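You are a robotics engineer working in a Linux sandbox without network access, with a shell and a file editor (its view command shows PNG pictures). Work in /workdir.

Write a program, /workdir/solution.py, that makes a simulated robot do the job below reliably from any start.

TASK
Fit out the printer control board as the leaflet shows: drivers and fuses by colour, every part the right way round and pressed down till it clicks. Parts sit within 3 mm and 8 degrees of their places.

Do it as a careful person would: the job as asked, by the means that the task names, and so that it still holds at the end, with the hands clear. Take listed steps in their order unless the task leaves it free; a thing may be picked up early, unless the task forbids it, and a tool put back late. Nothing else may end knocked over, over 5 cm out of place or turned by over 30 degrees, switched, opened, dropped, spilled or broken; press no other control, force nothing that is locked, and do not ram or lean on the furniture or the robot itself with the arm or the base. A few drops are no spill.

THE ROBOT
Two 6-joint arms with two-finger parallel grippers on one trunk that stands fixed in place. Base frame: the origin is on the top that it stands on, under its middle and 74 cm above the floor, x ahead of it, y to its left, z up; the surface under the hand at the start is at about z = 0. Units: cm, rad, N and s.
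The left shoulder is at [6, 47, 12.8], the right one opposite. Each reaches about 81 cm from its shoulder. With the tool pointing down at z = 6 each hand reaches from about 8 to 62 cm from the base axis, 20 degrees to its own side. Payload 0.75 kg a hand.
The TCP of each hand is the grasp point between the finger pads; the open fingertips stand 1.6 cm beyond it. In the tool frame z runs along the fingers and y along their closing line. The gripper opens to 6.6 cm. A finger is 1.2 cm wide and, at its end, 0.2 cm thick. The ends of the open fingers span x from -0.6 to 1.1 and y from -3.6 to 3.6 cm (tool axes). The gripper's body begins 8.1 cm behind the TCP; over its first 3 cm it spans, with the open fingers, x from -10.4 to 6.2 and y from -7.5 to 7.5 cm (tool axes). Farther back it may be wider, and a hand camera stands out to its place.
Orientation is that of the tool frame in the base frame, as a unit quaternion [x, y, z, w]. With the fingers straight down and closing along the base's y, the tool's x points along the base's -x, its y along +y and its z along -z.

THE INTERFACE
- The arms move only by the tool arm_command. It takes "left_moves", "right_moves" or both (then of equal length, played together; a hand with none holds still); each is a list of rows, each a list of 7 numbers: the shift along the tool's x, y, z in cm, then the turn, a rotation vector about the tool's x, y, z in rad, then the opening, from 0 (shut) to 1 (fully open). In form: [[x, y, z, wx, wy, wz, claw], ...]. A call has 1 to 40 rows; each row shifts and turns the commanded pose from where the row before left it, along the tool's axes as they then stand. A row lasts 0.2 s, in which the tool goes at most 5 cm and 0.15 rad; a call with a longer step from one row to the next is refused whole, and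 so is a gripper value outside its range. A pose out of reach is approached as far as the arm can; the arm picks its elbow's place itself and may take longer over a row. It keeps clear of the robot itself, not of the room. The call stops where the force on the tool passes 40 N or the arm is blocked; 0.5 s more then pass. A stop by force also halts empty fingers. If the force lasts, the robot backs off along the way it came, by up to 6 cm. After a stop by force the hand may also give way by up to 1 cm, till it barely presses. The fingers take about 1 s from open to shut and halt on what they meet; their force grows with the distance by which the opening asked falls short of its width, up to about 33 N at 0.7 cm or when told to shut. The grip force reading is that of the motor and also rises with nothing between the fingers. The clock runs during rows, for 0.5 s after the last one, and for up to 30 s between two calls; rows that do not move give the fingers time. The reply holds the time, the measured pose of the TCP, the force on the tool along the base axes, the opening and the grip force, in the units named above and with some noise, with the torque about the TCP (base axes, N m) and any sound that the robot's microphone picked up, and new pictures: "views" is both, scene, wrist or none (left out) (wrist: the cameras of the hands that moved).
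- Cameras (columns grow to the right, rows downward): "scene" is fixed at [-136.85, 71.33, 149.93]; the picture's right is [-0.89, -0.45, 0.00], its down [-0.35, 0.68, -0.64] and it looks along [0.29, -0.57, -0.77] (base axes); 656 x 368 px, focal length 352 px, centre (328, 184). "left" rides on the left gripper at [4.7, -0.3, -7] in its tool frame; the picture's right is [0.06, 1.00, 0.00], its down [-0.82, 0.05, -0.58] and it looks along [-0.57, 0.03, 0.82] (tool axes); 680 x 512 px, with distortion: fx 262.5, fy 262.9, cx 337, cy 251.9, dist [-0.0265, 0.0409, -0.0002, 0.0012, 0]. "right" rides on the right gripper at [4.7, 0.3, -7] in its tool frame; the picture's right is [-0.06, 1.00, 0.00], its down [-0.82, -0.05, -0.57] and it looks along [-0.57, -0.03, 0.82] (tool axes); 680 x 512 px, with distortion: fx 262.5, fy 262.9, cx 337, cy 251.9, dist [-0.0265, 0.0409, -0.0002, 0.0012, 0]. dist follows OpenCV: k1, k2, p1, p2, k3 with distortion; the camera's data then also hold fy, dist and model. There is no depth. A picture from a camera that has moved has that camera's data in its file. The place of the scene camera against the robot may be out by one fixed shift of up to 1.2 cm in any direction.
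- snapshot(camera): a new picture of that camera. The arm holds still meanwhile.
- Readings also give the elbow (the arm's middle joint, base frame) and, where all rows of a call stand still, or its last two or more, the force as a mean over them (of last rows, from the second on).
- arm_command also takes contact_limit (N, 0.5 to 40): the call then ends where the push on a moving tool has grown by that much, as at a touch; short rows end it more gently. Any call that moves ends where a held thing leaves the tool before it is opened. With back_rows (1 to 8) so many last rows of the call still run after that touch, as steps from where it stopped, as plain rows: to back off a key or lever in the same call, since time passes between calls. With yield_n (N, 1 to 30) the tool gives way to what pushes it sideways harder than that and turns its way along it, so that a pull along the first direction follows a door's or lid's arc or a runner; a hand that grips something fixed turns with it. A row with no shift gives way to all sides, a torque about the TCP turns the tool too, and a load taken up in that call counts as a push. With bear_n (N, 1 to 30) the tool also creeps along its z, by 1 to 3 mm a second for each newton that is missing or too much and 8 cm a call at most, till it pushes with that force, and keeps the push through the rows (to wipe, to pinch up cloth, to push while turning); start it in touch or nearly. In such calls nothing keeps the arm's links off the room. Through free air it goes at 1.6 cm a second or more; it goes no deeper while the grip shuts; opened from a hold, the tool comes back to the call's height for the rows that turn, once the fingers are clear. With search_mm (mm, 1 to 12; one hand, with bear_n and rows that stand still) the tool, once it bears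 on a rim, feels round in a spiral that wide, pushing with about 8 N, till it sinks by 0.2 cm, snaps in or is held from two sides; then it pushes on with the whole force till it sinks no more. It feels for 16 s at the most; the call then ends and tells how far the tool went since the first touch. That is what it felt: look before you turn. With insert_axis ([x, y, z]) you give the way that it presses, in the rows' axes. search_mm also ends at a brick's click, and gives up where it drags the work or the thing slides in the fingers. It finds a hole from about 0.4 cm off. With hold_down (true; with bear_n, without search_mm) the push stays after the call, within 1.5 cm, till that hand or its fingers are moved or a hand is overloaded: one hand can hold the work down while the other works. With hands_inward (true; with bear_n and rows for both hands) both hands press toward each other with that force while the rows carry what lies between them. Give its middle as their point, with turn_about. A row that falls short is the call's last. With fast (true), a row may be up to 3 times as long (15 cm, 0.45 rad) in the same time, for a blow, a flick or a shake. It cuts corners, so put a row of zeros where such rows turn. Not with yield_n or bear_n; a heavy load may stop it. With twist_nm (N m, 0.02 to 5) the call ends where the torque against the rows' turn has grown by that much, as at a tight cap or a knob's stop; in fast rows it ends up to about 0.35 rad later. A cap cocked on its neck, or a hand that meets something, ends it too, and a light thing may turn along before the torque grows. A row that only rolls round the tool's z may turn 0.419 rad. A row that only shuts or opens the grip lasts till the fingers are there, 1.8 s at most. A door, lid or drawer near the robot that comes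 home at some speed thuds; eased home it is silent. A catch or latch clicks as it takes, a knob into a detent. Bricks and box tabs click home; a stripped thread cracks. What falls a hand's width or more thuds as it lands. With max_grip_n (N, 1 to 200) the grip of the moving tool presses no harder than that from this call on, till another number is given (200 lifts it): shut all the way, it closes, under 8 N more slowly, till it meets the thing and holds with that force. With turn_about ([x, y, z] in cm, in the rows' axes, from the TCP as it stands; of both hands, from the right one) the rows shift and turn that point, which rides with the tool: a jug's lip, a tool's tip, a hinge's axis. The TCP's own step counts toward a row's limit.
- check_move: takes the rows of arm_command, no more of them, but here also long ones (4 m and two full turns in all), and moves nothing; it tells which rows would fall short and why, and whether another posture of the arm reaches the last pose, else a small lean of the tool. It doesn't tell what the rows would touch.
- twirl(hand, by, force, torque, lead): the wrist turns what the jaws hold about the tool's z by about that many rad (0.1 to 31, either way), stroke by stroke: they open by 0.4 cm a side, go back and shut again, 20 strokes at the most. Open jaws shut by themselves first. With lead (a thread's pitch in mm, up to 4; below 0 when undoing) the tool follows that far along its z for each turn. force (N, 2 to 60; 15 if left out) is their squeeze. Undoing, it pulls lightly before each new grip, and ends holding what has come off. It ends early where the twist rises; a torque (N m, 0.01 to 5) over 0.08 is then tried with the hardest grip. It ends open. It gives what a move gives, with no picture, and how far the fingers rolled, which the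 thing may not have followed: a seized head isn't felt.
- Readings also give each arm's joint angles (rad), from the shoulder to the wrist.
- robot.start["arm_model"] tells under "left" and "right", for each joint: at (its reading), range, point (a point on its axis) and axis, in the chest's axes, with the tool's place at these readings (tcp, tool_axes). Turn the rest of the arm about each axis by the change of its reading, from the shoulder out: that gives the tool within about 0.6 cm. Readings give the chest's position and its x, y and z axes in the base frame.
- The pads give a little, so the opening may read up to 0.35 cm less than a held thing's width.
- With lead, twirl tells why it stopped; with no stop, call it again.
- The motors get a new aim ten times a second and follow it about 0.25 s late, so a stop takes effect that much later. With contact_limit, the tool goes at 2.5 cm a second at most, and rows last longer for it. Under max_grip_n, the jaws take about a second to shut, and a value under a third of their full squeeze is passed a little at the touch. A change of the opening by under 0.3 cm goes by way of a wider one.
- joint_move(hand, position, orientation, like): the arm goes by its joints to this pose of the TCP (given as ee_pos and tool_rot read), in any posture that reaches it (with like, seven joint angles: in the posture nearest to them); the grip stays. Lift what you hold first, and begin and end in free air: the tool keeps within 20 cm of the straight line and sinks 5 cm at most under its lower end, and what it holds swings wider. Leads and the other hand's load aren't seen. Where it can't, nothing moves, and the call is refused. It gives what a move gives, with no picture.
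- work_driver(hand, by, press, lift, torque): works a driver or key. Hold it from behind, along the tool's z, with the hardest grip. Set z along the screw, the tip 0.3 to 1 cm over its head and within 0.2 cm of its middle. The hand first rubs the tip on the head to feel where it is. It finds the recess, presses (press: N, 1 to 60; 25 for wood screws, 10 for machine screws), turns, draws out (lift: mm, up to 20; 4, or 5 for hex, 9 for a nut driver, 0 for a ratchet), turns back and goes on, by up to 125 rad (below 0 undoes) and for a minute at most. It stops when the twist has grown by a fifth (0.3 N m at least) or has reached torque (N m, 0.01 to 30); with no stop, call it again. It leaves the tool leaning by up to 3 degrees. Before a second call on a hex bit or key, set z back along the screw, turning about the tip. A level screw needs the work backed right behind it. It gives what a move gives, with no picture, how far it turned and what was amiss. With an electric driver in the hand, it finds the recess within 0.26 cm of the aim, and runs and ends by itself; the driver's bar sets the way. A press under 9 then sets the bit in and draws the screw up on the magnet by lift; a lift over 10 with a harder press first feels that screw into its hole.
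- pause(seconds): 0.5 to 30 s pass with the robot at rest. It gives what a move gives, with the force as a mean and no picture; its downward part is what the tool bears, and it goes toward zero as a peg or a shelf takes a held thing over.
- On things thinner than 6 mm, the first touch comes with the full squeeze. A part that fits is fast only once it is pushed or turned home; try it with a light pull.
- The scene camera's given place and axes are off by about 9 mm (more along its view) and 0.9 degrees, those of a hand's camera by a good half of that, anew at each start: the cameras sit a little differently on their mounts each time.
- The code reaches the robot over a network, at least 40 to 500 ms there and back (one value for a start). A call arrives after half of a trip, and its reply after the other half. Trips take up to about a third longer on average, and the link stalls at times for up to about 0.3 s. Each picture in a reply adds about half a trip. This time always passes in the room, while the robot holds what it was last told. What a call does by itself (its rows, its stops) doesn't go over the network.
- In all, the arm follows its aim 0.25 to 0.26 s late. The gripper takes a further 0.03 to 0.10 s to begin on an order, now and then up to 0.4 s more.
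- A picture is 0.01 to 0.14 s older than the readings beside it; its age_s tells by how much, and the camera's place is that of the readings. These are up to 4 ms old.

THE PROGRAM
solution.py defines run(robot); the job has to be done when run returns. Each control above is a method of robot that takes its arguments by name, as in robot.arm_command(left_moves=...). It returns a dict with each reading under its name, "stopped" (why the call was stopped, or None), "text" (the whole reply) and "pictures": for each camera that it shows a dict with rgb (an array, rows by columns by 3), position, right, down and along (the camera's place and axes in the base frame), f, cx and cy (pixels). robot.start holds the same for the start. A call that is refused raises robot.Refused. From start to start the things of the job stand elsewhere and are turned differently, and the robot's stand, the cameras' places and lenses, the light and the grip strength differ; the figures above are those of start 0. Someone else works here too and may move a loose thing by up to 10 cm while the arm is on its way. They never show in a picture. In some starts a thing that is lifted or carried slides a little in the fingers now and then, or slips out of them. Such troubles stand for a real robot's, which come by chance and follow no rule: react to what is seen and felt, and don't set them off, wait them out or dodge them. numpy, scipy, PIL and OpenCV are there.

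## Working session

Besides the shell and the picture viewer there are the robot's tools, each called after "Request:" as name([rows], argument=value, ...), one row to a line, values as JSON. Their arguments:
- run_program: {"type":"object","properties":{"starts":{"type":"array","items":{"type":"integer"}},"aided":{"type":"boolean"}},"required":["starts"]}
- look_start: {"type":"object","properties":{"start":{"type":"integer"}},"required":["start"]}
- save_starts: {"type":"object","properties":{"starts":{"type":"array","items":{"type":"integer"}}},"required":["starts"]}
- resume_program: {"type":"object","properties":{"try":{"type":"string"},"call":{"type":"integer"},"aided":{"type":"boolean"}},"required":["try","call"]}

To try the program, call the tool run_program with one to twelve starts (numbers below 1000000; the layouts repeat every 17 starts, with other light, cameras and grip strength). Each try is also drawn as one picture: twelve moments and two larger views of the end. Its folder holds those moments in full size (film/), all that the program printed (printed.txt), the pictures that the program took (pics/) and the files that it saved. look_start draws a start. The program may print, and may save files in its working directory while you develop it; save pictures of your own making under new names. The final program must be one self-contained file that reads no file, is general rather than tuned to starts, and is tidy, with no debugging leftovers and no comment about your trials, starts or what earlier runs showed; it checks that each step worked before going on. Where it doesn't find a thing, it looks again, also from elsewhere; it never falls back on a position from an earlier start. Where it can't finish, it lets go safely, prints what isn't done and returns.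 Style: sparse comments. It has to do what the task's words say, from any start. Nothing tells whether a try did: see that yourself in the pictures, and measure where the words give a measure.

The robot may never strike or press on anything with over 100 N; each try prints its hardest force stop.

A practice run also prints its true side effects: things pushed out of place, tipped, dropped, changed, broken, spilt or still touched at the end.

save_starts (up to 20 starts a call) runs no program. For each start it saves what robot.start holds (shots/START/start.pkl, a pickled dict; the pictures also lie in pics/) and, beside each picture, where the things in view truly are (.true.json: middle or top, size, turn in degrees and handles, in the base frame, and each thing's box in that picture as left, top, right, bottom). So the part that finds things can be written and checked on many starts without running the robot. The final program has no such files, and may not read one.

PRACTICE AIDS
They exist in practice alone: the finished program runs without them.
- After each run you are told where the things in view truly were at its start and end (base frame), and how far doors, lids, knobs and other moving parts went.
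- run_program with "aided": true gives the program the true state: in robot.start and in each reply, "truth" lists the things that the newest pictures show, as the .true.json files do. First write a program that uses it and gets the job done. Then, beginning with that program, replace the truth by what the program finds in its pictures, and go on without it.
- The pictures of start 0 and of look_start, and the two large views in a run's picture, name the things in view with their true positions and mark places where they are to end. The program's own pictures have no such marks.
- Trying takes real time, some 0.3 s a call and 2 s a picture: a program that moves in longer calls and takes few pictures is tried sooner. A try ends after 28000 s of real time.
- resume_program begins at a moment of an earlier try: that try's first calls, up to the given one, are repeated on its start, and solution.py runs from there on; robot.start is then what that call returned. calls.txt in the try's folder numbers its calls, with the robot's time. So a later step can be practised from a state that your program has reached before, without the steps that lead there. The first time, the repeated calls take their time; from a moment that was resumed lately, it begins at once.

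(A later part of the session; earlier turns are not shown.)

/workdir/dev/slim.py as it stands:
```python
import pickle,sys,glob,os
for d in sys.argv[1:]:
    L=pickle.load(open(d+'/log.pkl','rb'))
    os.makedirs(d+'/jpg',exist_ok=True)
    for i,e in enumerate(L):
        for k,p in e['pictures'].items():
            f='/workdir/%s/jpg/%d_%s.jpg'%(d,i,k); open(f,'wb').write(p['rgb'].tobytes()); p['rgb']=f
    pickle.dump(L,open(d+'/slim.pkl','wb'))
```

Request:
run_program(starts=[73,74,75,76,77,78,79,80,81,82], aided=true)

```text
start 73: the program ran to its end; ended at 1684 s after 649 calls; force stops 0; side effects: none; picture: runs/038_start73/film.png
truly, at the start (base frame, cm): purple motor driver middle [26.0, 18.3, 1.2], turned -49.0 degrees; red motor driver middle [46.4, 1.1, 0.6], turned 74.0 degrees; yellow motor driver middle [43.7, 16.7, 0.6], turned -1.0 degrees; pink motor driver middle [30.3, 9.8, 0.6], turned 19.0 degrees; blue fuse middle [26.7, -9.6, 1.7], turned 115.0 degrees; wide terminal plug middle [45.9, -22.6, 1.2], turned -45.0 degrees; narrow terminal plug middle [26.7, -38.3, 1.2], turned -48.0 degrees; relay middle [22.7, -6.1, 2.1], turned 167.0 degrees; radio module middle [28.7, 0.6, 1.5], turned -30.0 degrees; memory card middle [19.3, 20.0, 2.2], turned -86.0 degrees; memory stick middle [19.7, 14.6, 2.9], turned -86.0 degrees; heat sink middle [45.6, -7.4, 0.8], turned -71.0 degrees; heat sink middle [42.0, 2.2, 0.8], turned -11.0 degrees; heat sink middle [38.6, -6.4, 0.8], turned -19.0 degrees; fuse holder middle [31.7, -23.3, 0.7], turned -90.0 degrees; driver holder middle [25.1, 17.8, 0.9], turned -86.0 degrees
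truly, at the end (base frame, cm): yellow motor driver middle [32.1, -2.6, 2.0], turned -90.0 degrees; pink motor driver middle [32.1, -5.9, 2.0], turned -91.0 degrees; brown fuse middle [24.9, -4.1, 2.4], turned -90.0 degrees; red fuse middle [24.9, -6.6, 2.4], turned 90.0 degrees; blue fuse middle [24.9, -9.1, 2.4], turned 90.0 degrees; wide terminal plug middle [24.7, 3.7, 2.6], turned -90.0 degrees; narrow terminal plug middle [24.7, -0.7, 2.6], turned -90.0 degrees; relay middle [25.1, -11.9, 3.0], turned 90.0 degrees; radio module middle [32.3, -10.7, 2.2], turned -90.0 degrees; memory card middle [28.7, -10.4, 3.0], turned -90.0 degrees; memory stick middle [28.4, 4.1, 3.7], turned -89.0 degrees; heat sink middle [32.1, -5.9, 3.1], turned -90.0 degrees; heat sink middle [32.1, 0.7, 3.1], turned 89.0 degrees; heat sink middle [32.1, 4.0, 3.1], turned -91.0 degrees; heat sink middle [32.1, -2.6, 3.1], turned -90.0 degrees; idler gear middle [31.4, 32.5, 0.8], turned -90.0 degrees
23 board [28.8 -3.2 -88.7] 6
42 STOP stopped in row 5 (left hand): the arm was blocked; the commanded pose is now the measured  [-2.1 3.6 -0.7]
43 TROUBLE radio it is stuck
63 STOP stopped in row 3 (left hand): the arm was blocked; the commanded pose is now the measured  [-1.9 2.1 0.1]
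64 TROUBLE radio it is stuck
84 STOP stopped in row 4 (left hand): the arm was blocked; the commanded pose is now the measured  [-5.0 9.3 -0.6]
85 TROUBLE radio it is stuck
103 STOP stopped in row 8 (left hand): the held thing left the tool; the commanded pose is now the  [3.4 -4.6 1.6]
104 TROUBLE radio it is stuck
124 TROUBLE radio it slipped out
240 TROUBLE purple driver it has moved
calls 650 pics 166 real 2051 cpu 222

start 74: the program ran to its end; ended at 1503 s after 482 calls; force stops 0; side effects: none; picture: runs/038_start74/film.png
truly, at the start (base frame, cm): purple motor driver middle [34.0, 7.1, 1.2], turned -132.0 degrees; red motor driver middle [39.9, -8.7, 0.6], turned -142.0 degrees; yellow motor driver middle [37.5, 11.8, 1.2], turned 91.0 degrees; pink motor driver middle [29.5, 2.9, 0.8], turned -122.0 degrees; brown fuse middle [21.5, -37.8, 0.3], turned -165.0 degrees; red fuse middle [37.0, -42.7, 0.3], turned -92.0 degrees; wide terminal plug middle [44.0, -23.8, 1.2], turned -1.0 degrees; narrow terminal plug middle [45.0, -6.9, 1.2], turned 59.0 degrees; relay middle [41.1, -15.4, 1.5], turned -53.0 degrees; radio module middle [31.1, -20.9, 0.8], turned -126.0 degrees; memory card middle [26.5, 14.7, 2.2], turned -92.0 degrees; memory stick middle [26.3, 9.3, 2.9], turned -92.0 degrees; heat sink middle [17.5, -4.6, 0.8], turned 158.0 degrees; heat sink middle [16.5, -19.2, 0.8], turned -100.0 degrees; heat sink middle [43.5, 8.9, 0.8], turned 14.0 degrees; heat sink middle [16.2, 1.7, 0.8], turned 113.0 degrees
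truly, at the end (base frame, cm): red motor driver middle [32.1, -4.3, 2.0], turned -90.0 degrees; yellow motor driver middle [32.1, -7.6, 2.0], turned -90.0 degrees; pink motor driver middle [32.1, -10.9, 2.0], turned -90.0 degrees; relay middle [25.1, -16.9, 3.0], turned 90.0 degrees; radio module middle [32.3, -15.7, 2.2], turned -90.0 degrees; memory card middle [28.7, -15.6, 3.0], turned -89.0 degrees; memory stick middle [28.5, -0.9, 3.7], turned -90.0 degrees; heat sink middle [32.1, -1.0, 3.1], turned -90.0 degrees; heat sink middle [32.1, -7.6, 3.1], turned -90.0 degrees; heat sink middle [32.1, -4.3, 3.1], turned 90.0 degrees; heat sink middle [32.1, -10.9, 3.1], turned 90.0 degrees; large gear middle [24.2, 33.0, 0.8], turned -90.0 degrees; small gear middle [30.7, 34.5, 0.8], turned -90.0 degrees; idler gear middle [31.4, 27.5, 0.8], turned -90.0 degrees; fuse holder middle [31.7, -28.3, 0.7], turned -90.0 degrees; drive yoke middle [24.7, 24.8, 1.2], turned -90.0 degrees
23 board [28.8 -8.3 -89.8] 6
455 TROUBLE card it has moved
calls 483 pics 162 real 1849 cpu 218

start 75: the program ran to its end; ended at 1477 s after 518 calls; force stops 0; side effects: none; picture: runs/038_start75/film.png
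truly, at the start (base frame, cm): red motor driver middle [24.2, 13.8, 0.9], turned -127.0 degrees; yellow motor driver middle [36.9, 24.8, 0.6], turned 24.0 degrees; narrow terminal plug middle [38.6, -33.6, 1.2], turned 129.0 degrees; relay middle [30.1, -35.0, 1.5], turned 165.0 degrees; heat sink middle [38.8, 2.6, 0.8], turned -33.0 degrees; heat sink middle [41.1, -15.3, 0.8], turned 77.0 degrees; heat sink middle [40.6, -3.0, 0.8], turned -168.0 degrees; heat sink middle [41.1, -25.5, 0.8], turned 58.0 degrees; fuse holder middle [26.7, -23.3, 0.7], turned -90.0 degrees; leaflet middle [55.5, -8.7, 13.3], turned -93.0 degrees; retaining cap middle [33.2, 30.5, 0.8], turned -90.0 degrees; driver holder middle [17.1, 18.9, 0.9], turned -110.0 degrees; idler gear middle [26.4, 32.5, 0.8], turned -90.0 degrees; drive yoke middle [19.7, 29.8, 1.2], turned -90.0 degrees; spur gear middle [33.7, 37.5, 0.6], turned -90.0 degrees; small gear middle [25.7, 39.5, 0.8], turned -90.0 degrees
truly, at the end (base frame, cm): purple motor driver middle [27.1, 4.0, 2.0], turned -90.0 degrees; red motor driver middle [27.1, 0.7, 2.0], turned -90.0 degrees; yellow motor driver middle [27.1, -2.6, 2.0], turned -90.0 degrees; pink motor driver middle [27.1, -5.9, 2.0], turned -90.0 degrees; brown fuse middle [19.8, -4.1, 2.4], turned 90.0 degrees; red fuse middle [20.0, -6.6, 2.4], turned 90.0 degrees; blue fuse middle [19.9, -9.1, 2.5], turned 89.0 degrees; relay middle [20.1, -11.9, 2.9], turned -90.0 degrees; radio module middle [27.3, -10.7, 2.2], turned -90.0 degrees; memory card middle [23.7, -10.4, 3.0], turned -90.0 degrees; heat sink middle [27.1, 0.7, 3.1], turned 90.0 degrees; heat sink middle [27.1, -2.6, 3.1], turned 90.0 degrees; heat sink middle [27.1, 4.0, 3.1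], turned 90.0 degrees; heat sink middle [27.1, -5.9, 3.1], turned -90.0 degrees; idler gear middle [26.4, 32.5, 0.8], turned -90.0 degrees; spur gear middle [33.7, 37.5, 0.6], turned -90.0 degrees
23 board [23.6 -3.7 -89.8] 6
calls 519 pics 156 real 1828 cpu 202

start 76: the program ran to its end; ended at 1976 s after 643 calls; force stops 0; side effects: none; picture: runs/038_start76/film.png
truly, at the start (base frame, cm): purple motor driver middle [38.2, 25.2, 0.6], turned 172.0 degrees; red motor driver middle [42.2, 7.1, 0.6], turned 105.0 degrees; yellow motor driver middle [39.6, 13.4, 0.6], turned -68.0 degrees; pink motor driver middle [27.0, 8.8, 0.6], turned 109.0 degrees; brown fuse middle [27.2, -2.7, 1.7], turned -88.0 degrees; narrow terminal plug middle [34.0, -6.3, 1.2], turned -47.0 degrees; relay middle [36.5, 3.3, 1.5], turned -52.0 degrees; radio module middle [36.9, -14.5, 0.8], turned -78.0 degrees; heat sink middle [32.6, -2.6, 0.8], turned 158.0 degrees; heat sink middle [39.7, -23.6, 0.8], turned -33.0 degrees; leaflet middle [56.0, 3.6, 13.3], turned -86.0 degrees; retaining cap middle [33.2, 30.5, 0.8], turned -90.0 degrees; idler gear middle [26.4, 32.5, 0.8], turned -90.0 degrees; driver holder middle [26.7, 16.0, 0.9], turned -90.0 degrees; spur gear middle [33.7, 37.5, 0.6], turned -90.0 degrees; fuse holder middle [26.7, -23.3, 0.7], turned -90.0 degrees
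truly, at the end (base frame, cm): purple motor driver middle [27.1, 4.0, 2.0], turned -90.0 degrees; red motor driver middle [27.1, 0.7, 2.0], turned -90.0 degrees; yellow motor driver middle [27.1, -2.6, 2.0], turned -90.0 degrees; pink motor driver middle [27.1, -5.9, 2.0], turned -90.0 degrees; brown fuse middle [19.9, -4.1, 2.4], turned 90.0 degrees; red fuse middle [4.7, 0.9, 0.3], turned 12.0 degrees; blue fuse middle [19.9, -9.1, 2.4], turned -91.0 degrees; wide terminal plug middle [19.7, 3.7, 2.6], turned -90.0 degrees; narrow terminal plug middle [19.7, -0.7, 2.7], turned -90.0 degrees; relay middle [20.1, -11.9, 2.9], turned 91.0 degrees; radio module middle [27.3, -10.7, 2.2], turned -90.0 degrees; memory card middle [23.7, -10.4, 3.0], turned -90.0 degrees; memory stick middle [23.4, 4.1, 3.7], turned -89.0 degrees; heat sink middle [27.1, 0.7, 3.1], turned -90.0 degrees; heat sink middle [27.1, -2.6, 3.1], turned -90.0 degrees; heat sink middle [27.1, 4.0, 3.1], turned 90.0 degrees
23 board [24.5 -3.7 -89.9] 7
94 TROUBLE red driver the grip was wrong
356 TROUBLE red fuse not found
385 TROUBLE red fuse not found
412 TROUBLE red fuse not found
541 TROUBLE card it has moved
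591 TROUBLE red fuse not found
616 TROUBLE red fuse not found
641 TROUBLE red fuse not found
Not fitted: the red fuse (not found)
calls 644 pics 304 real 2556 cpu 337

start 77: the program ran to its end; ended at 1252 s after 446 calls; force stops 0; side effects: none; picture: runs/038_start77/film.png
truly, at the start (base frame, cm): purple motor driver middle [28.1, 16.3, 1.2], turned 96.0 degrees; red motor driver middle [32.0, 11.0, 1.2], turned 136.0 degrees; yellow motor driver middle [28.9, 24.8, 0.6], turned -129.0 degrees; pink motor driver middle [22.2, 8.9, 0.6], turned 140.0 degrees; wide terminal plug middle [26.8, -39.7, 1.2], turned -132.0 degrees; relay middle [39.4, -34.8, 1.5], turned 14.0 degrees; radio module middle [33.5, -10.0, 0.8], turned -76.0 degrees; heat sink middle [39.8, -6.6, 0.8], turned 83.0 degrees; heat sink middle [36.1, 2.7, 0.8], turned -97.0 degrees; driver holder middle [26.7, 16.0, 0.9], turned -90.0 degrees; fuse holder middle [26.7, -23.3, 0.7], turned -90.0 degrees; leaflet middle [53.5, 4.4, 13.3], turned -86.0 degrees; retaining cap middle [33.2, 30.5, 0.8], turned -90.0 degrees; idler gear middle [26.4, 32.5, 0.8], turned -90.0 degrees; spur gear middle [33.7, 37.5, 0.6], turned -90.0 degrees; small gear middle [25.7, 39.5, 0.8], turned -90.0 degrees
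truly, at the end (base frame, cm): purple motor driver middle [27.1, 4.0, 2.0], turned -90.0 degrees; red motor driver middle [27.1, 0.7, 2.0], turned -90.0 degrees; yellow motor driver middle [27.1, -2.6, 2.0], turned -90.0 degrees; pink motor driver middle [27.1, -5.9, 2.0], turned -90.0 degrees; red fuse middle [19.9, -6.6, 2.4], turned 90.0 degrees; blue fuse middle [19.9, -9.1, 2.4], turned 90.0 degrees; relay middle [20.1, -11.9, 3.0], turned 90.0 degrees; radio module middle [27.3, -10.7, 2.2], turned -90.0 degrees; memory card middle [23.7, -10.4, 3.0], turned -90.0 degrees; heat sink middle [27.1, 4.0, 3.1], turned 91.0 degrees; heat sink middle [27.1, -2.6, 3.1], turned 90.0 degrees; heat sink middle [27.1, 0.7, 3.1], turned -90.0 degrees; heat sink middle [27.1, -5.9, 3.1], turned 91.0 degrees; idler gear middle [26.4, 32.5, 0.8], turned -90.0 degrees; spur gear middle [33.7, 37.5, 0.6], turned -90.0 degrees; retaining cap middle [33.2, 30.5, 0.8], turned -90.0 degrees
23 board [23.8 -3.3 -89.2] 7
calls 447 pics 148 real 1668 cpu 186

start 78: the program ran to its end; ended at 1151 s after 456 calls; force stops 0; side effects: none; picture: runs/038_start78/film.png
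truly, at the start (base frame, cm): purple motor driver middle [36.9, 22.9, 0.6], turned -84.0 degrees; red motor driver middle [41.6, 0.2, 0.6], turned -171.0 degrees; yellow motor driver middle [33.7, 20.4, 1.2], turned 122.0 degrees; pink motor driver middle [25.5, 15.9, 1.2], turned 83.0 degrees; wide terminal plug middle [27.4, -36.0, 1.2], turned -112.0 degrees; narrow terminal plug middle [34.4, -6.4, 1.2], turned -155.0 degrees; relay middle [35.0, -14.6, 1.5], turned -122.0 degrees; heat sink middle [41.1, 6.5, 0.8], turned 100.0 degrees; heat sink middle [37.4, 10.0, 0.8], turned -158.0 degrees; heat sink middle [37.1, -22.5, 0.8], turned -123.0 degrees; driver holder middle [26.7, 16.0, 0.9], turned -90.0 degrees; leaflet middle [57.4, -2.4, 13.3], turned -91.0 degrees; fuse holder middle [25.6, -25.1, 0.7], turned -91.0 degrees; retaining cap middle [33.2, 30.5, 0.8], turned -90.0 degrees; idler gear middle [26.4, 32.5, 0.8], turned -90.0 degrees; spur gear middle [33.7, 37.5, 0.6], turned -90.0 degrees
truly, at the end (base frame, cm): purple motor driver middle [27.1, 4.0, 2.0], turned -90.0 degrees; red motor driver middle [27.1, 0.7, 2.0], turned -89.0 degrees; yellow motor driver middle [27.1, -2.6, 2.0], turned -90.0 degrees; pink motor driver middle [27.1, -5.9, 2.0], turned -90.0 degrees; red fuse middle [20.0, -6.6, 2.4], turned -90.0 degrees; blue fuse middle [19.9, -9.1, 2.4], turned -90.0 degrees; relay middle [20.1, -11.9, 2.9], turned -90.0 degrees; radio module middle [27.3, -10.7, 2.2], turned -90.0 degrees; memory card middle [23.7, -10.4, 3.0], turned -90.0 degrees; heat sink middle [27.1, 0.7, 3.1], turned 90.0 degrees; heat sink middle [27.1, 4.0, 3.1], turned -89.0 degrees; heat sink middle [27.1, -2.6, 3.1], turned 90.0 degrees; heat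 sink middle [27.1, -5.9, 3.1], turned 90.0 degrees; idler gear middle [26.4, 32.5, 0.8], turned -90.0 degrees; spur gear middle [33.7, 37.5, 0.6], turned -90.0 degrees; large gear middle [19.2, 38.0, 0.8], turned -90.0 degrees
23 board [23.4 -3.9 -90.1] 6
calls 457 pics 156 real 1590 cpu 186

start 79: the program ran to its end; ended at 1299 s after 530 calls; force stops 0; side effects: none; picture: runs/038_start79/film.png
truly, at the start (base frame, cm): purple motor driver middle [25.9, 17.2, 1.2], turned -92.0 degrees; red motor driver middle [40.2, 9.8, 0.6], turned 123.0 degrees; yellow motor driver middle [26.2, 24.6, 0.6], turned 176.0 degrees; pink motor driver middle [25.7, 12.4, 1.2], turned -92.0 degrees; wide terminal plug middle [31.0, -18.4, 0.7], turned -6.0 degrees; narrow terminal plug middle [34.7, -2.1, 1.2], turned -13.0 degrees; relay middle [37.5, -5.8, 1.5], turned 48.0 degrees; memory card middle [20.6, 17.6, 2.2], turned -92.0 degrees; heat sink middle [42.2, -21.6, 0.8], turned -65.0 degrees; heat sink middle [35.3, -26.8, 0.8], turned -175.0 degrees; fuse holder middle [24.3, -25.4, 0.7], turned -93.0 degrees; driver holder middle [26.2, 14.8, 0.9], turned -92.0 degrees; leaflet middle [56.4, -7.8, 13.3], turned -94.0 degrees; retaining cap middle [33.2, 30.5, 0.8], turned -90.0 degrees; idler gear middle [26.4, 32.5, 0.8], turned -90.0 degrees; drive yoke middle [19.7, 29.8, 1.2], turned -90.0 degrees
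truly, at the end (base frame, cm): purple motor driver middle [27.1, 4.0, 2.0], turned -90.0 degrees; red motor driver middle [27.1, 0.7, 2.0], turned -90.0 degrees; yellow motor driver middle [27.1, -2.6, 2.0], turned -90.0 degrees; pink motor driver middle [27.1, -5.9, 2.0], turned -90.0 degrees; brown fuse middle [19.9, -4.1, 2.4], turned 90.0 degrees; red fuse middle [19.9, -6.6, 2.4], turned 90.0 degrees; blue fuse middle [19.9, -9.1, 2.4], turned -90.0 degrees; radio module middle [27.3, -10.7, 2.2], turned -91.0 degrees; memory card middle [23.7, -10.5, 3.0], turned -90.0 degrees; heat sink middle [27.1, 4.0, 3.1], turned 90.0 degrees; heat sink middle [27.1, 0.7, 3.1], turned -90.0 degrees; heat sink middle [27.1, -2.6, 3.1], turned 90.0 degrees; heat sink middle [27.1, -5.9, 3.1], turned 90.0 degrees; idler gear middle [26.4, 32.5, 0.8], turned -90.0 degrees; spur gear middle [33.7, 37.5, 0.6], turned -90.0 degrees; retaining cap middle [33.2, 30.5, 0.8], turned -90.0 degrees
23 board [24.0 -3.3 -88.9] 5
432 TROUBLE card it has moved
455 TROUBLE card it did not go in
484 TROUBLE card it did not go in
calls 531 pics 167 real 1808 cpu 226

start 80: the program ran to its end; ended at 1433 s after 533 calls; force stops 0; side effects: none; picture: runs/038_start80/film.png
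truly, at the start (base frame, cm): purple motor driver middle [28.1, 21.0, 1.2], turned -117.0 degrees; red motor driver middle [42.5, 5.3, 0.6], turned 94.0 degrees; yellow motor driver middle [35.2, 15.0, 0.9], turned -100.0 degrees; brown fuse middle [26.4, -32.3, 0.3], turned 128.0 degrees; wide terminal plug middle [41.2, -8.5, 1.2], turned 86.0 degrees; radio module middle [24.3, -7.6, 1.5], turned -55.0 degrees; memory stick middle [21.1, 18.7, 2.9], turned -117.0 degrees; heat sink middle [42.9, 10.2, 0.8], turned -88.0 degrees; heat sink middle [35.9, -3.8, 0.8], turned -98.0 degrees; heat sink middle [39.5, -14.3, 0.8], turned 75.0 degrees; heat sink middle [35.2, 4.1, 0.8], turned 156.0 degrees; driver holder middle [27.4, 18.7, 0.9], turned -117.0 degrees; fuse holder middle [26.7, -23.3, 0.7], turned -90.0 degrees; retaining cap middle [33.2, 30.5, 0.8], turned -90.0 degrees; idler gear middle [26.4, 32.5, 0.8], turned -90.0 degrees; leaflet middle [55.9, 4.0, 13.3], turned -89.0 degrees
truly, at the end (base frame, cm): purple motor driver middle [27.1, 4.0, 2.0], turned -90.0 degrees; red motor driver middle [27.1, 0.7, 2.0], turned -91.0 degrees; yellow motor driver middle [27.1, -2.6, 2.0], turned -90.0 degrees; pink motor driver middle [27.1, -5.9, 2.0], turned -89.0 degrees; red fuse middle [19.9, -6.6, 2.4], turned 89.0 degrees; blue fuse middle [19.9, -9.1, 2.4], turned -90.0 degrees; wide terminal plug middle [19.7, 3.7, 2.7], turned -90.0 degrees; relay middle [20.1, -11.9, 2.9], turned 90.0 degrees; radio module middle [27.3, -10.7, 2.3], turned -90.0 degrees; memory card middle [23.7, -10.4, 3.0], turned -90.0 degrees; heat sink middle [27.1, -5.9, 3.1], turned -90.0 degrees; heat sink middle [27.1, 4.0, 3.1], turned -89.0 degrees; heat sink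 middle [27.1, 0.7, 3.1], turned -91.0 degrees; heat sink middle [27.1, -2.6, 3.1], turned -90.0 degrees; idler gear middle [26.4, 32.5, 0.8], turned -90.0 degrees; spur gear middle [33.7, 37.5, 0.6], turned -90.0 degrees
23 board [23.7 -3.9 -90.0] 5
282 AGAIN pink driver
363 TROUBLE blue fuse the grip was wrong
509 TROUBLE card it has moved
calls 534 pics 162 real 1940 cpu 266

start 81: the program ran to its end; ended at 1916 s after 675 calls; force stops 0; side effects: none; picture: runs/038_start81/film.png
truly, at the start (base frame, cm): purple motor driver middle [32.5, 21.1, 0.6], turned 66.0 degrees; red motor driver middle [27.3, 17.4, 0.6], turned -136.0 degrees; yellow motor driver middle [45.5, 21.8, 0.6], turned 100.0 degrees; pink motor driver middle [32.2, 12.9, 0.6], turned -88.0 degrees; red fuse middle [24.6, -32.6, 0.3], turned 46.0 degrees; wide terminal plug middle [37.7, -16.1, 1.2], turned 13.0 degrees; relay middle [34.0, -35.7, 1.5], turned -109.0 degrees; radio module middle [21.4, -22.3, 1.4], turned -67.0 degrees; heat sink middle [34.0, -8.2, 0.8], turned -58.0 degrees; heat sink middle [40.4, 4.2, 0.8], turned 58.0 degrees; heat sink middle [43.4, -1.6, 0.8], turned 117.0 degrees; retaining cap middle [33.2, 30.5, 0.8], turned -90.0 degrees; fuse holder middle [26.7, -23.3, 0.7], turned -90.0 degrees; driver holder middle [14.2, 18.5, 0.9], turned -68.0 degrees; idler gear middle [26.4, 32.5, 0.8], turned -90.0 degrees; leaflet middle [56.6, -4.7, 13.3], turned -89.0 degrees
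truly, at the end (base frame, cm): purple motor driver middle [27.1, 4.0, 2.0], turned -90.0 degrees; red motor driver middle [27.1, 0.7, 2.0], turned -90.0 degrees; yellow motor driver middle [27.1, -2.6, 2.0], turned -90.0 degrees; pink motor driver middle [27.1, -5.9, 2.0], turned -90.0 degrees; radio module middle [27.3, -10.7, 2.3], turned -91.0 degrees; memory card middle [34.7, -0.7, 0.1], turned -161.0 degrees; heat sink middle [27.1, -2.6, 3.1], turned 90.0 degrees; heat sink middle [27.1, 4.0, 3.1], turned 90.0 degrees; heat sink middle [27.1, 0.7, 3.1], turned 90.0 degrees; heat sink middle [27.1, -5.9, 3.1], turned 90.0 degrees; idler gear middle [26.4, 32.5, 0.8], turned -90.0 degrees; spur gear middle [33.7, 37.5, 0.6], turned -90.0 degrees; large gear middle [19.2, 38.0, 0.8], turned -90.0 degrees; retaining cap middle [33.2, 30.5, 0.8], turned -90.0 degrees; fuse holder middle [26.2, -22.2, 0.7], turned -92.0 degrees; spacer middle [38.4, 46.3, 1.2], turned -90.0 degrees
23 board [24.1 -3.1 -89.1] 5
313 TROUBLE blue fuse it has moved
323 TROUBLE blue fuse the grip was wrong
443 TROUBLE card it has moved
465 TROUBLE card it did not go in
485 TROUBLE card the grip was wrong
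529 TROUBLE card the grip was wrong
568 TROUBLE card it did not go in
584 TROUBLE card the grip was wrong
593 TROUBLE card the grip was wrong
603 TROUBLE card the grip was wrong
622 AGAIN heat sink of the pink driver
637 AGAIN pink driver
647 AGAIN heat sink of the yellow driver
663 AGAIN yellow driver
Not fitted: the card (the grip was wrong)
calls 676 pics 208 real 2431 cpu 313

start 82: the program ran to its end; ended at 1363 s after 485 calls; force stops 0; side effects: none; picture: runs/038_start82/film.png
truly, at the start (base frame, cm): red motor driver middle [39.9, 9.7, 0.6], turned -22.0 degrees; yellow motor driver middle [23.4, 23.9, 1.2], turned 75.0 degrees; brown fuse middle [22.7, -23.3, 0.9], turned -172.0 degrees; wide terminal plug middle [39.2, -3.6, 1.2], turned -141.0 degrees; narrow terminal plug middle [38.2, -24.1, 1.2], turned -1.0 degrees; radio module middle [35.4, -30.9, 0.8], turned 27.0 degrees; heat sink middle [31.0, -36.8, 0.8], turned -25.0 degrees; heat sink middle [34.7, 4.9, 0.8], turned 88.0 degrees; heat sink middle [40.4, -17.1, 0.8], turned -180.0 degrees; driver holder middle [18.4, 18.1, 0.9], turned -60.0 degrees; leaflet middle [56.1, -2.6, 13.3], turned -94.0 degrees; fuse holder middle [25.4, -21.6, 0.7], turned -89.0 degrees; retaining cap middle [33.2, 30.5, 0.8], turned -90.0 degrees; idler gear middle [26.4, 32.5, 0.8], turned -90.0 degrees; spur gear middle [33.7, 37.5, 0.6], turned -90.0 degrees; small gear middle [25.7, 39.5, 0.8], turned -90.0 degrees
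truly, at the end (base frame, cm): yellow motor driver middle [27.1, -2.6, 2.0], turned -90.0 degrees; pink motor driver middle [27.1, -5.9, 2.0], turned -90.0 degrees; red fuse middle [19.9, -6.6, 2.4], turned 89.0 degrees; blue fuse middle [19.9, -9.1, 2.5], turned -90.0 degrees; relay middle [20.1, -11.9, 3.0], turned -90.0 degrees; radio module middle [27.3, -10.7, 2.2], turned -91.0 degrees; memory card middle [23.7, -10.4, 3.0], turned -90.0 degrees; heat sink middle [27.1, 4.0, 3.1], turned 90.0 degrees; heat sink middle [27.1, 0.7, 3.1], turned 90.0 degrees; heat sink middle [27.1, -2.6, 3.1], turned 92.0 degrees; heat sink middle [27.1, -5.9, 3.1], turned 91.0 degrees; idler gear middle [26.4, 32.5, 0.8], turned -90.0 degrees; spur gear middle [33.7, 37.5, 0.6], turned -90.0 degrees; retaining cap middle [33.2, 30.5, 0.8], turned -90.0 degrees; large gear middle [19.2, 38.0, 0.8], turned -90.0 degrees; spacer middle [38.4, 46.3, 1.2], turned -90.0 degrees
23 board [23.3 -3.5 -89.5] 6
71 helper [-2.0 -2.9 0.4] [-0.1 0.7 -0.7] [-0.1 -0.5 -0.9]
calls 486 pics 161 real 1772 cpu 210
```

```bash
cd /workdir; for d in runs/038*; do ./py dev/slim.py $d; done >/dev/null; ./py dev/summ.py 038 | awk '/^==|POP|TROUBLE|card/ || length($0)>85' | cut -c1-330; awk '$1>=436 && $1<=490' runs/038_start81/out.txt | grep -v "poise\|press" | cut -c1-170
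```

```text
== 038_start73 L 5
  25 radio        E2.9 slide4.1 g1 STOP TROUBLE(it is stuck) E2.9 slide4.2 g0 STOP TROUBLE(it is stuck) E2.9 slide5.8 g1 STOP TROUBLE(it is stuck) E2.9 slide5.8 g1 STOP TROUBLE(it is stuck) E2.9 E2.9 slide7.1 g1 TROUBLE(it slipped out) E2.7 E2.6 slide6.9 g1
 237 purpleD      E2.9 TROUBLE(it has moved) E2.9 plan3.0 g1 d0/-2 * p11 OK
 628 card         E3.1 plan3.4 g1 d0/-9 p11 * p17 OK
== 038_start74 L 6
 451 card         E2.8 plan4.1 TROUBLE(it has moved) E2.8 plan4.1 g3 d1/-8 p11 p17 * p23 OK
== 038_start75 L 7
 497 card         E2.7 plan3.0 g1 d0/-8 p11 * p17 OK
== 038_start76 L 8
  85 redD         E2.9 plan3.3 g4 TROUBLE(grip was wrong) E2.9 plan3.7 g0 d1/-1 * p11 OK
 317 red fuse     E-1.7 E-1.4 E-1.8 E1.5 E1.1 E1.1 E0.0 TROUBLE(fuse not found) E0.8 E1.3 E1.4 E1.1 TROUBLE(fuse not found) E1.0 E0.3 TROUBLE(fuse not found)
 538 card         E3.2 plan3.0 TROUBLE(it has moved) E3.1 plan3.0 g0 d1/-11 p11 * p17 OK
 567 red fuse     E1.0 E0.1 TROUBLE(fuse not found) E0.0 TROUBLE(fuse not found) E0.0 TROUBLE(fuse not found)
== 038_start77 L 9
 425 card         E2.7 plan3.0 g1 d1/-9 p11 * p17 OK
== 038_start78 L 10
 436 card         E3.1 plan3.0 g1 d0/-8 p11 * p17 OK
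== 038_start79 L 11
 429 card         E3.4 plan2.9 TROUBLE(it has moved) E3.3 plan2.9 g1 d2/-10 p11 p17 p23 p29 TROUBLE(not go in) E2.9 E2.9 plan8.2 g4 d1/-7 p11 p17 TROUBLE(not go in) E2.9 E2.9 stage4.9 g1 E2.9 plan7.7 g1 d1/-7 p11 * p17 OK
== 038_start80 L 12
 141 pinkD        E2.9 stage7.2 g1 E2.6 plan7.2 g1 d0/-4 p11 p17 p23 p29 E3.0 * home OK
 261 sink pinkD   E2.9 plan3.0 g1 d1/-3 * POP home OK
 357 blue fuse    E2.8 stage3.4 g2 TROUBLE(grip was wrong) E2.9 stage3.4 g2 E2.9 plan6.3 g1 d1/-5 p11 * p17 E2.9 OK
 506 card         E3.0 plan3.0 TROUBLE(it has moved) E3.0 plan3.0 g1 d1/-10 p11 * p17 OK
== 038_start81 L 13
 294 blue fuse    E2.9 stage6.1 g1 E2.8 plan6.6 TROUBLE(it has moved) E2.9 plan6.6 g7 TROUBLE(grip was wrong) E2.9 plan6.7 g5 d2/-4 p11 * p17 E2.9 OK
 440 card         E3.2 plan3.0 TROUBLE(it has moved) E3.3 plan3.0 g1 d2/-8 p11 p17 p23 TROUBLE(not go in) E2.9 E2.9 plan8.6 POP g5 POP TROUBLE(grip was wrong) E2.9 stage4.7 g1 E2.6 E2.2 E2.6 stage4.8 g1 E2.9 stage4.8 g3 TROUBLE(grip was wrong) E2.9 plan7.5 g1 d1/-12 d1/-12 d1/-5 p11 p17 p23 p29 TROUBLE(not go in) E2.9 E2.9 stage
final radio module z2.3 T5; blue fuse z2.5 T2; card z0.1 T90;
== 038_start82 L 14
 119 pinkD        E2.9 stage8.6 g1 E2.7 plan7.0 g2 d1/-2 p11 p17 p23 * p29 POP E3.7 plan3.4 g1 d0/-2 * p11 E2.7 OK
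 466 card         E2.8 plan3.0 g1 d1/-10 p11 * p17 OK
438 check stick fit 1.26 a 0.96 d [-0.9 0.4 0.2] 1 err [3.7 4.5 1.2] T1 y0
438 done stick
440 holder 0 [0.1 -0.1 -0.4]
440 exam card fit 0.59 a 0.98 d [0.8 1.1 -0.5] 1 lead 3.49 B 3.27 at [8.2 19.0 2.1] t1 err [1.4 2.0 -0.6] T0 y1
440 plan card left 3.01 tip [1.6 0.0 19.6] dir [0.3 0.0 -1.0] w 0.20 1.30
443 pre card fit -0.43 a 0.88 d [0.6 -0.8 -0.1] 0 err [2.0 1.2 -0.6] T0 y1
443 TROUBLE card it has moved
446 holder 0 [0.2 -0.3 -0.1]
446 exam card fit 0.66 a 0.98 d [-0.0 -0.2 0.3] 0 lead 3.57 B 3.37 at [8.2 19.0 2.2] t1 err [1.4 1.8 -0.3] T0 y1
446 plan card left 3.01 tip [1.6 0.0 19.6] dir [0.3 0.0 -1.0] w 0.20 1.30
449 pre card fit -0.52 a 0.88 d [0.8 -0.6 0.0] 0 err [2.1 1.3 -0.3] T0 y1
453 grip card miss 0.12 width -0.14 off [-0.2 -0.9 0.8]
454 held card fit -0.27 a 0.84 d [-1.9 2.8 -1.2] 1 err [0.3 5.3 -1.4] T1 y1
457 held card fit -0.40 a 0.73 d [0.4 0.7 -0.3] 1 err [5.1 10.1 -2.9] T1 y1
457 hover card board [-0.5 1.0 0.8]
461 down card miss [-1.7 0.2 -8.3 -0.0]
465 TROUBLE card it did not go in
475 exam card fit 2.45 a 0.99 d [-17.8 -3.5 -13.1] 89 lead 6.89 B 2.99 at [33.3 -0.3 0.1] t89 err [3.6 6.1 0.5] T90 y1
475 exam card fit 2.45 a 0.99 d [-0.0 -0.0 0.0] 0 lead 6.89 B 2.99 at [33.3 -0.3 0.1] t89 err [3.6 6.1 0.5] T90 y1
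475 plan card right 8.65 tip [0.0 1.8 17.4] dir [0.0 -0.8 -0.6] w 2.36 3.46
479 pre card fit 2.00 a 0.98 d [-1.6 0.1 0.2] 0 err [2.0 6.2 0.7] T90 y1
480 heard pop
484 grip card miss 0.28 width -2.35 off [3.4 -2.1 2.7]
485 heard pop
485 TROUBLE card the grip was wrong
488 exam card fit 2.47 a 0.99 d [2.8 5.5 -0.8] 2 lead 3.81 B 2.99 at [33.4 0.3 0.1] t89 err [3.8 5.7 -0.1] T90 y2
488 stage card left 4.72 tip [0.0 -1.0 15.9] dir [0.0 -1.0 -0.0] w 2.36 3.46 onward 7.89
```

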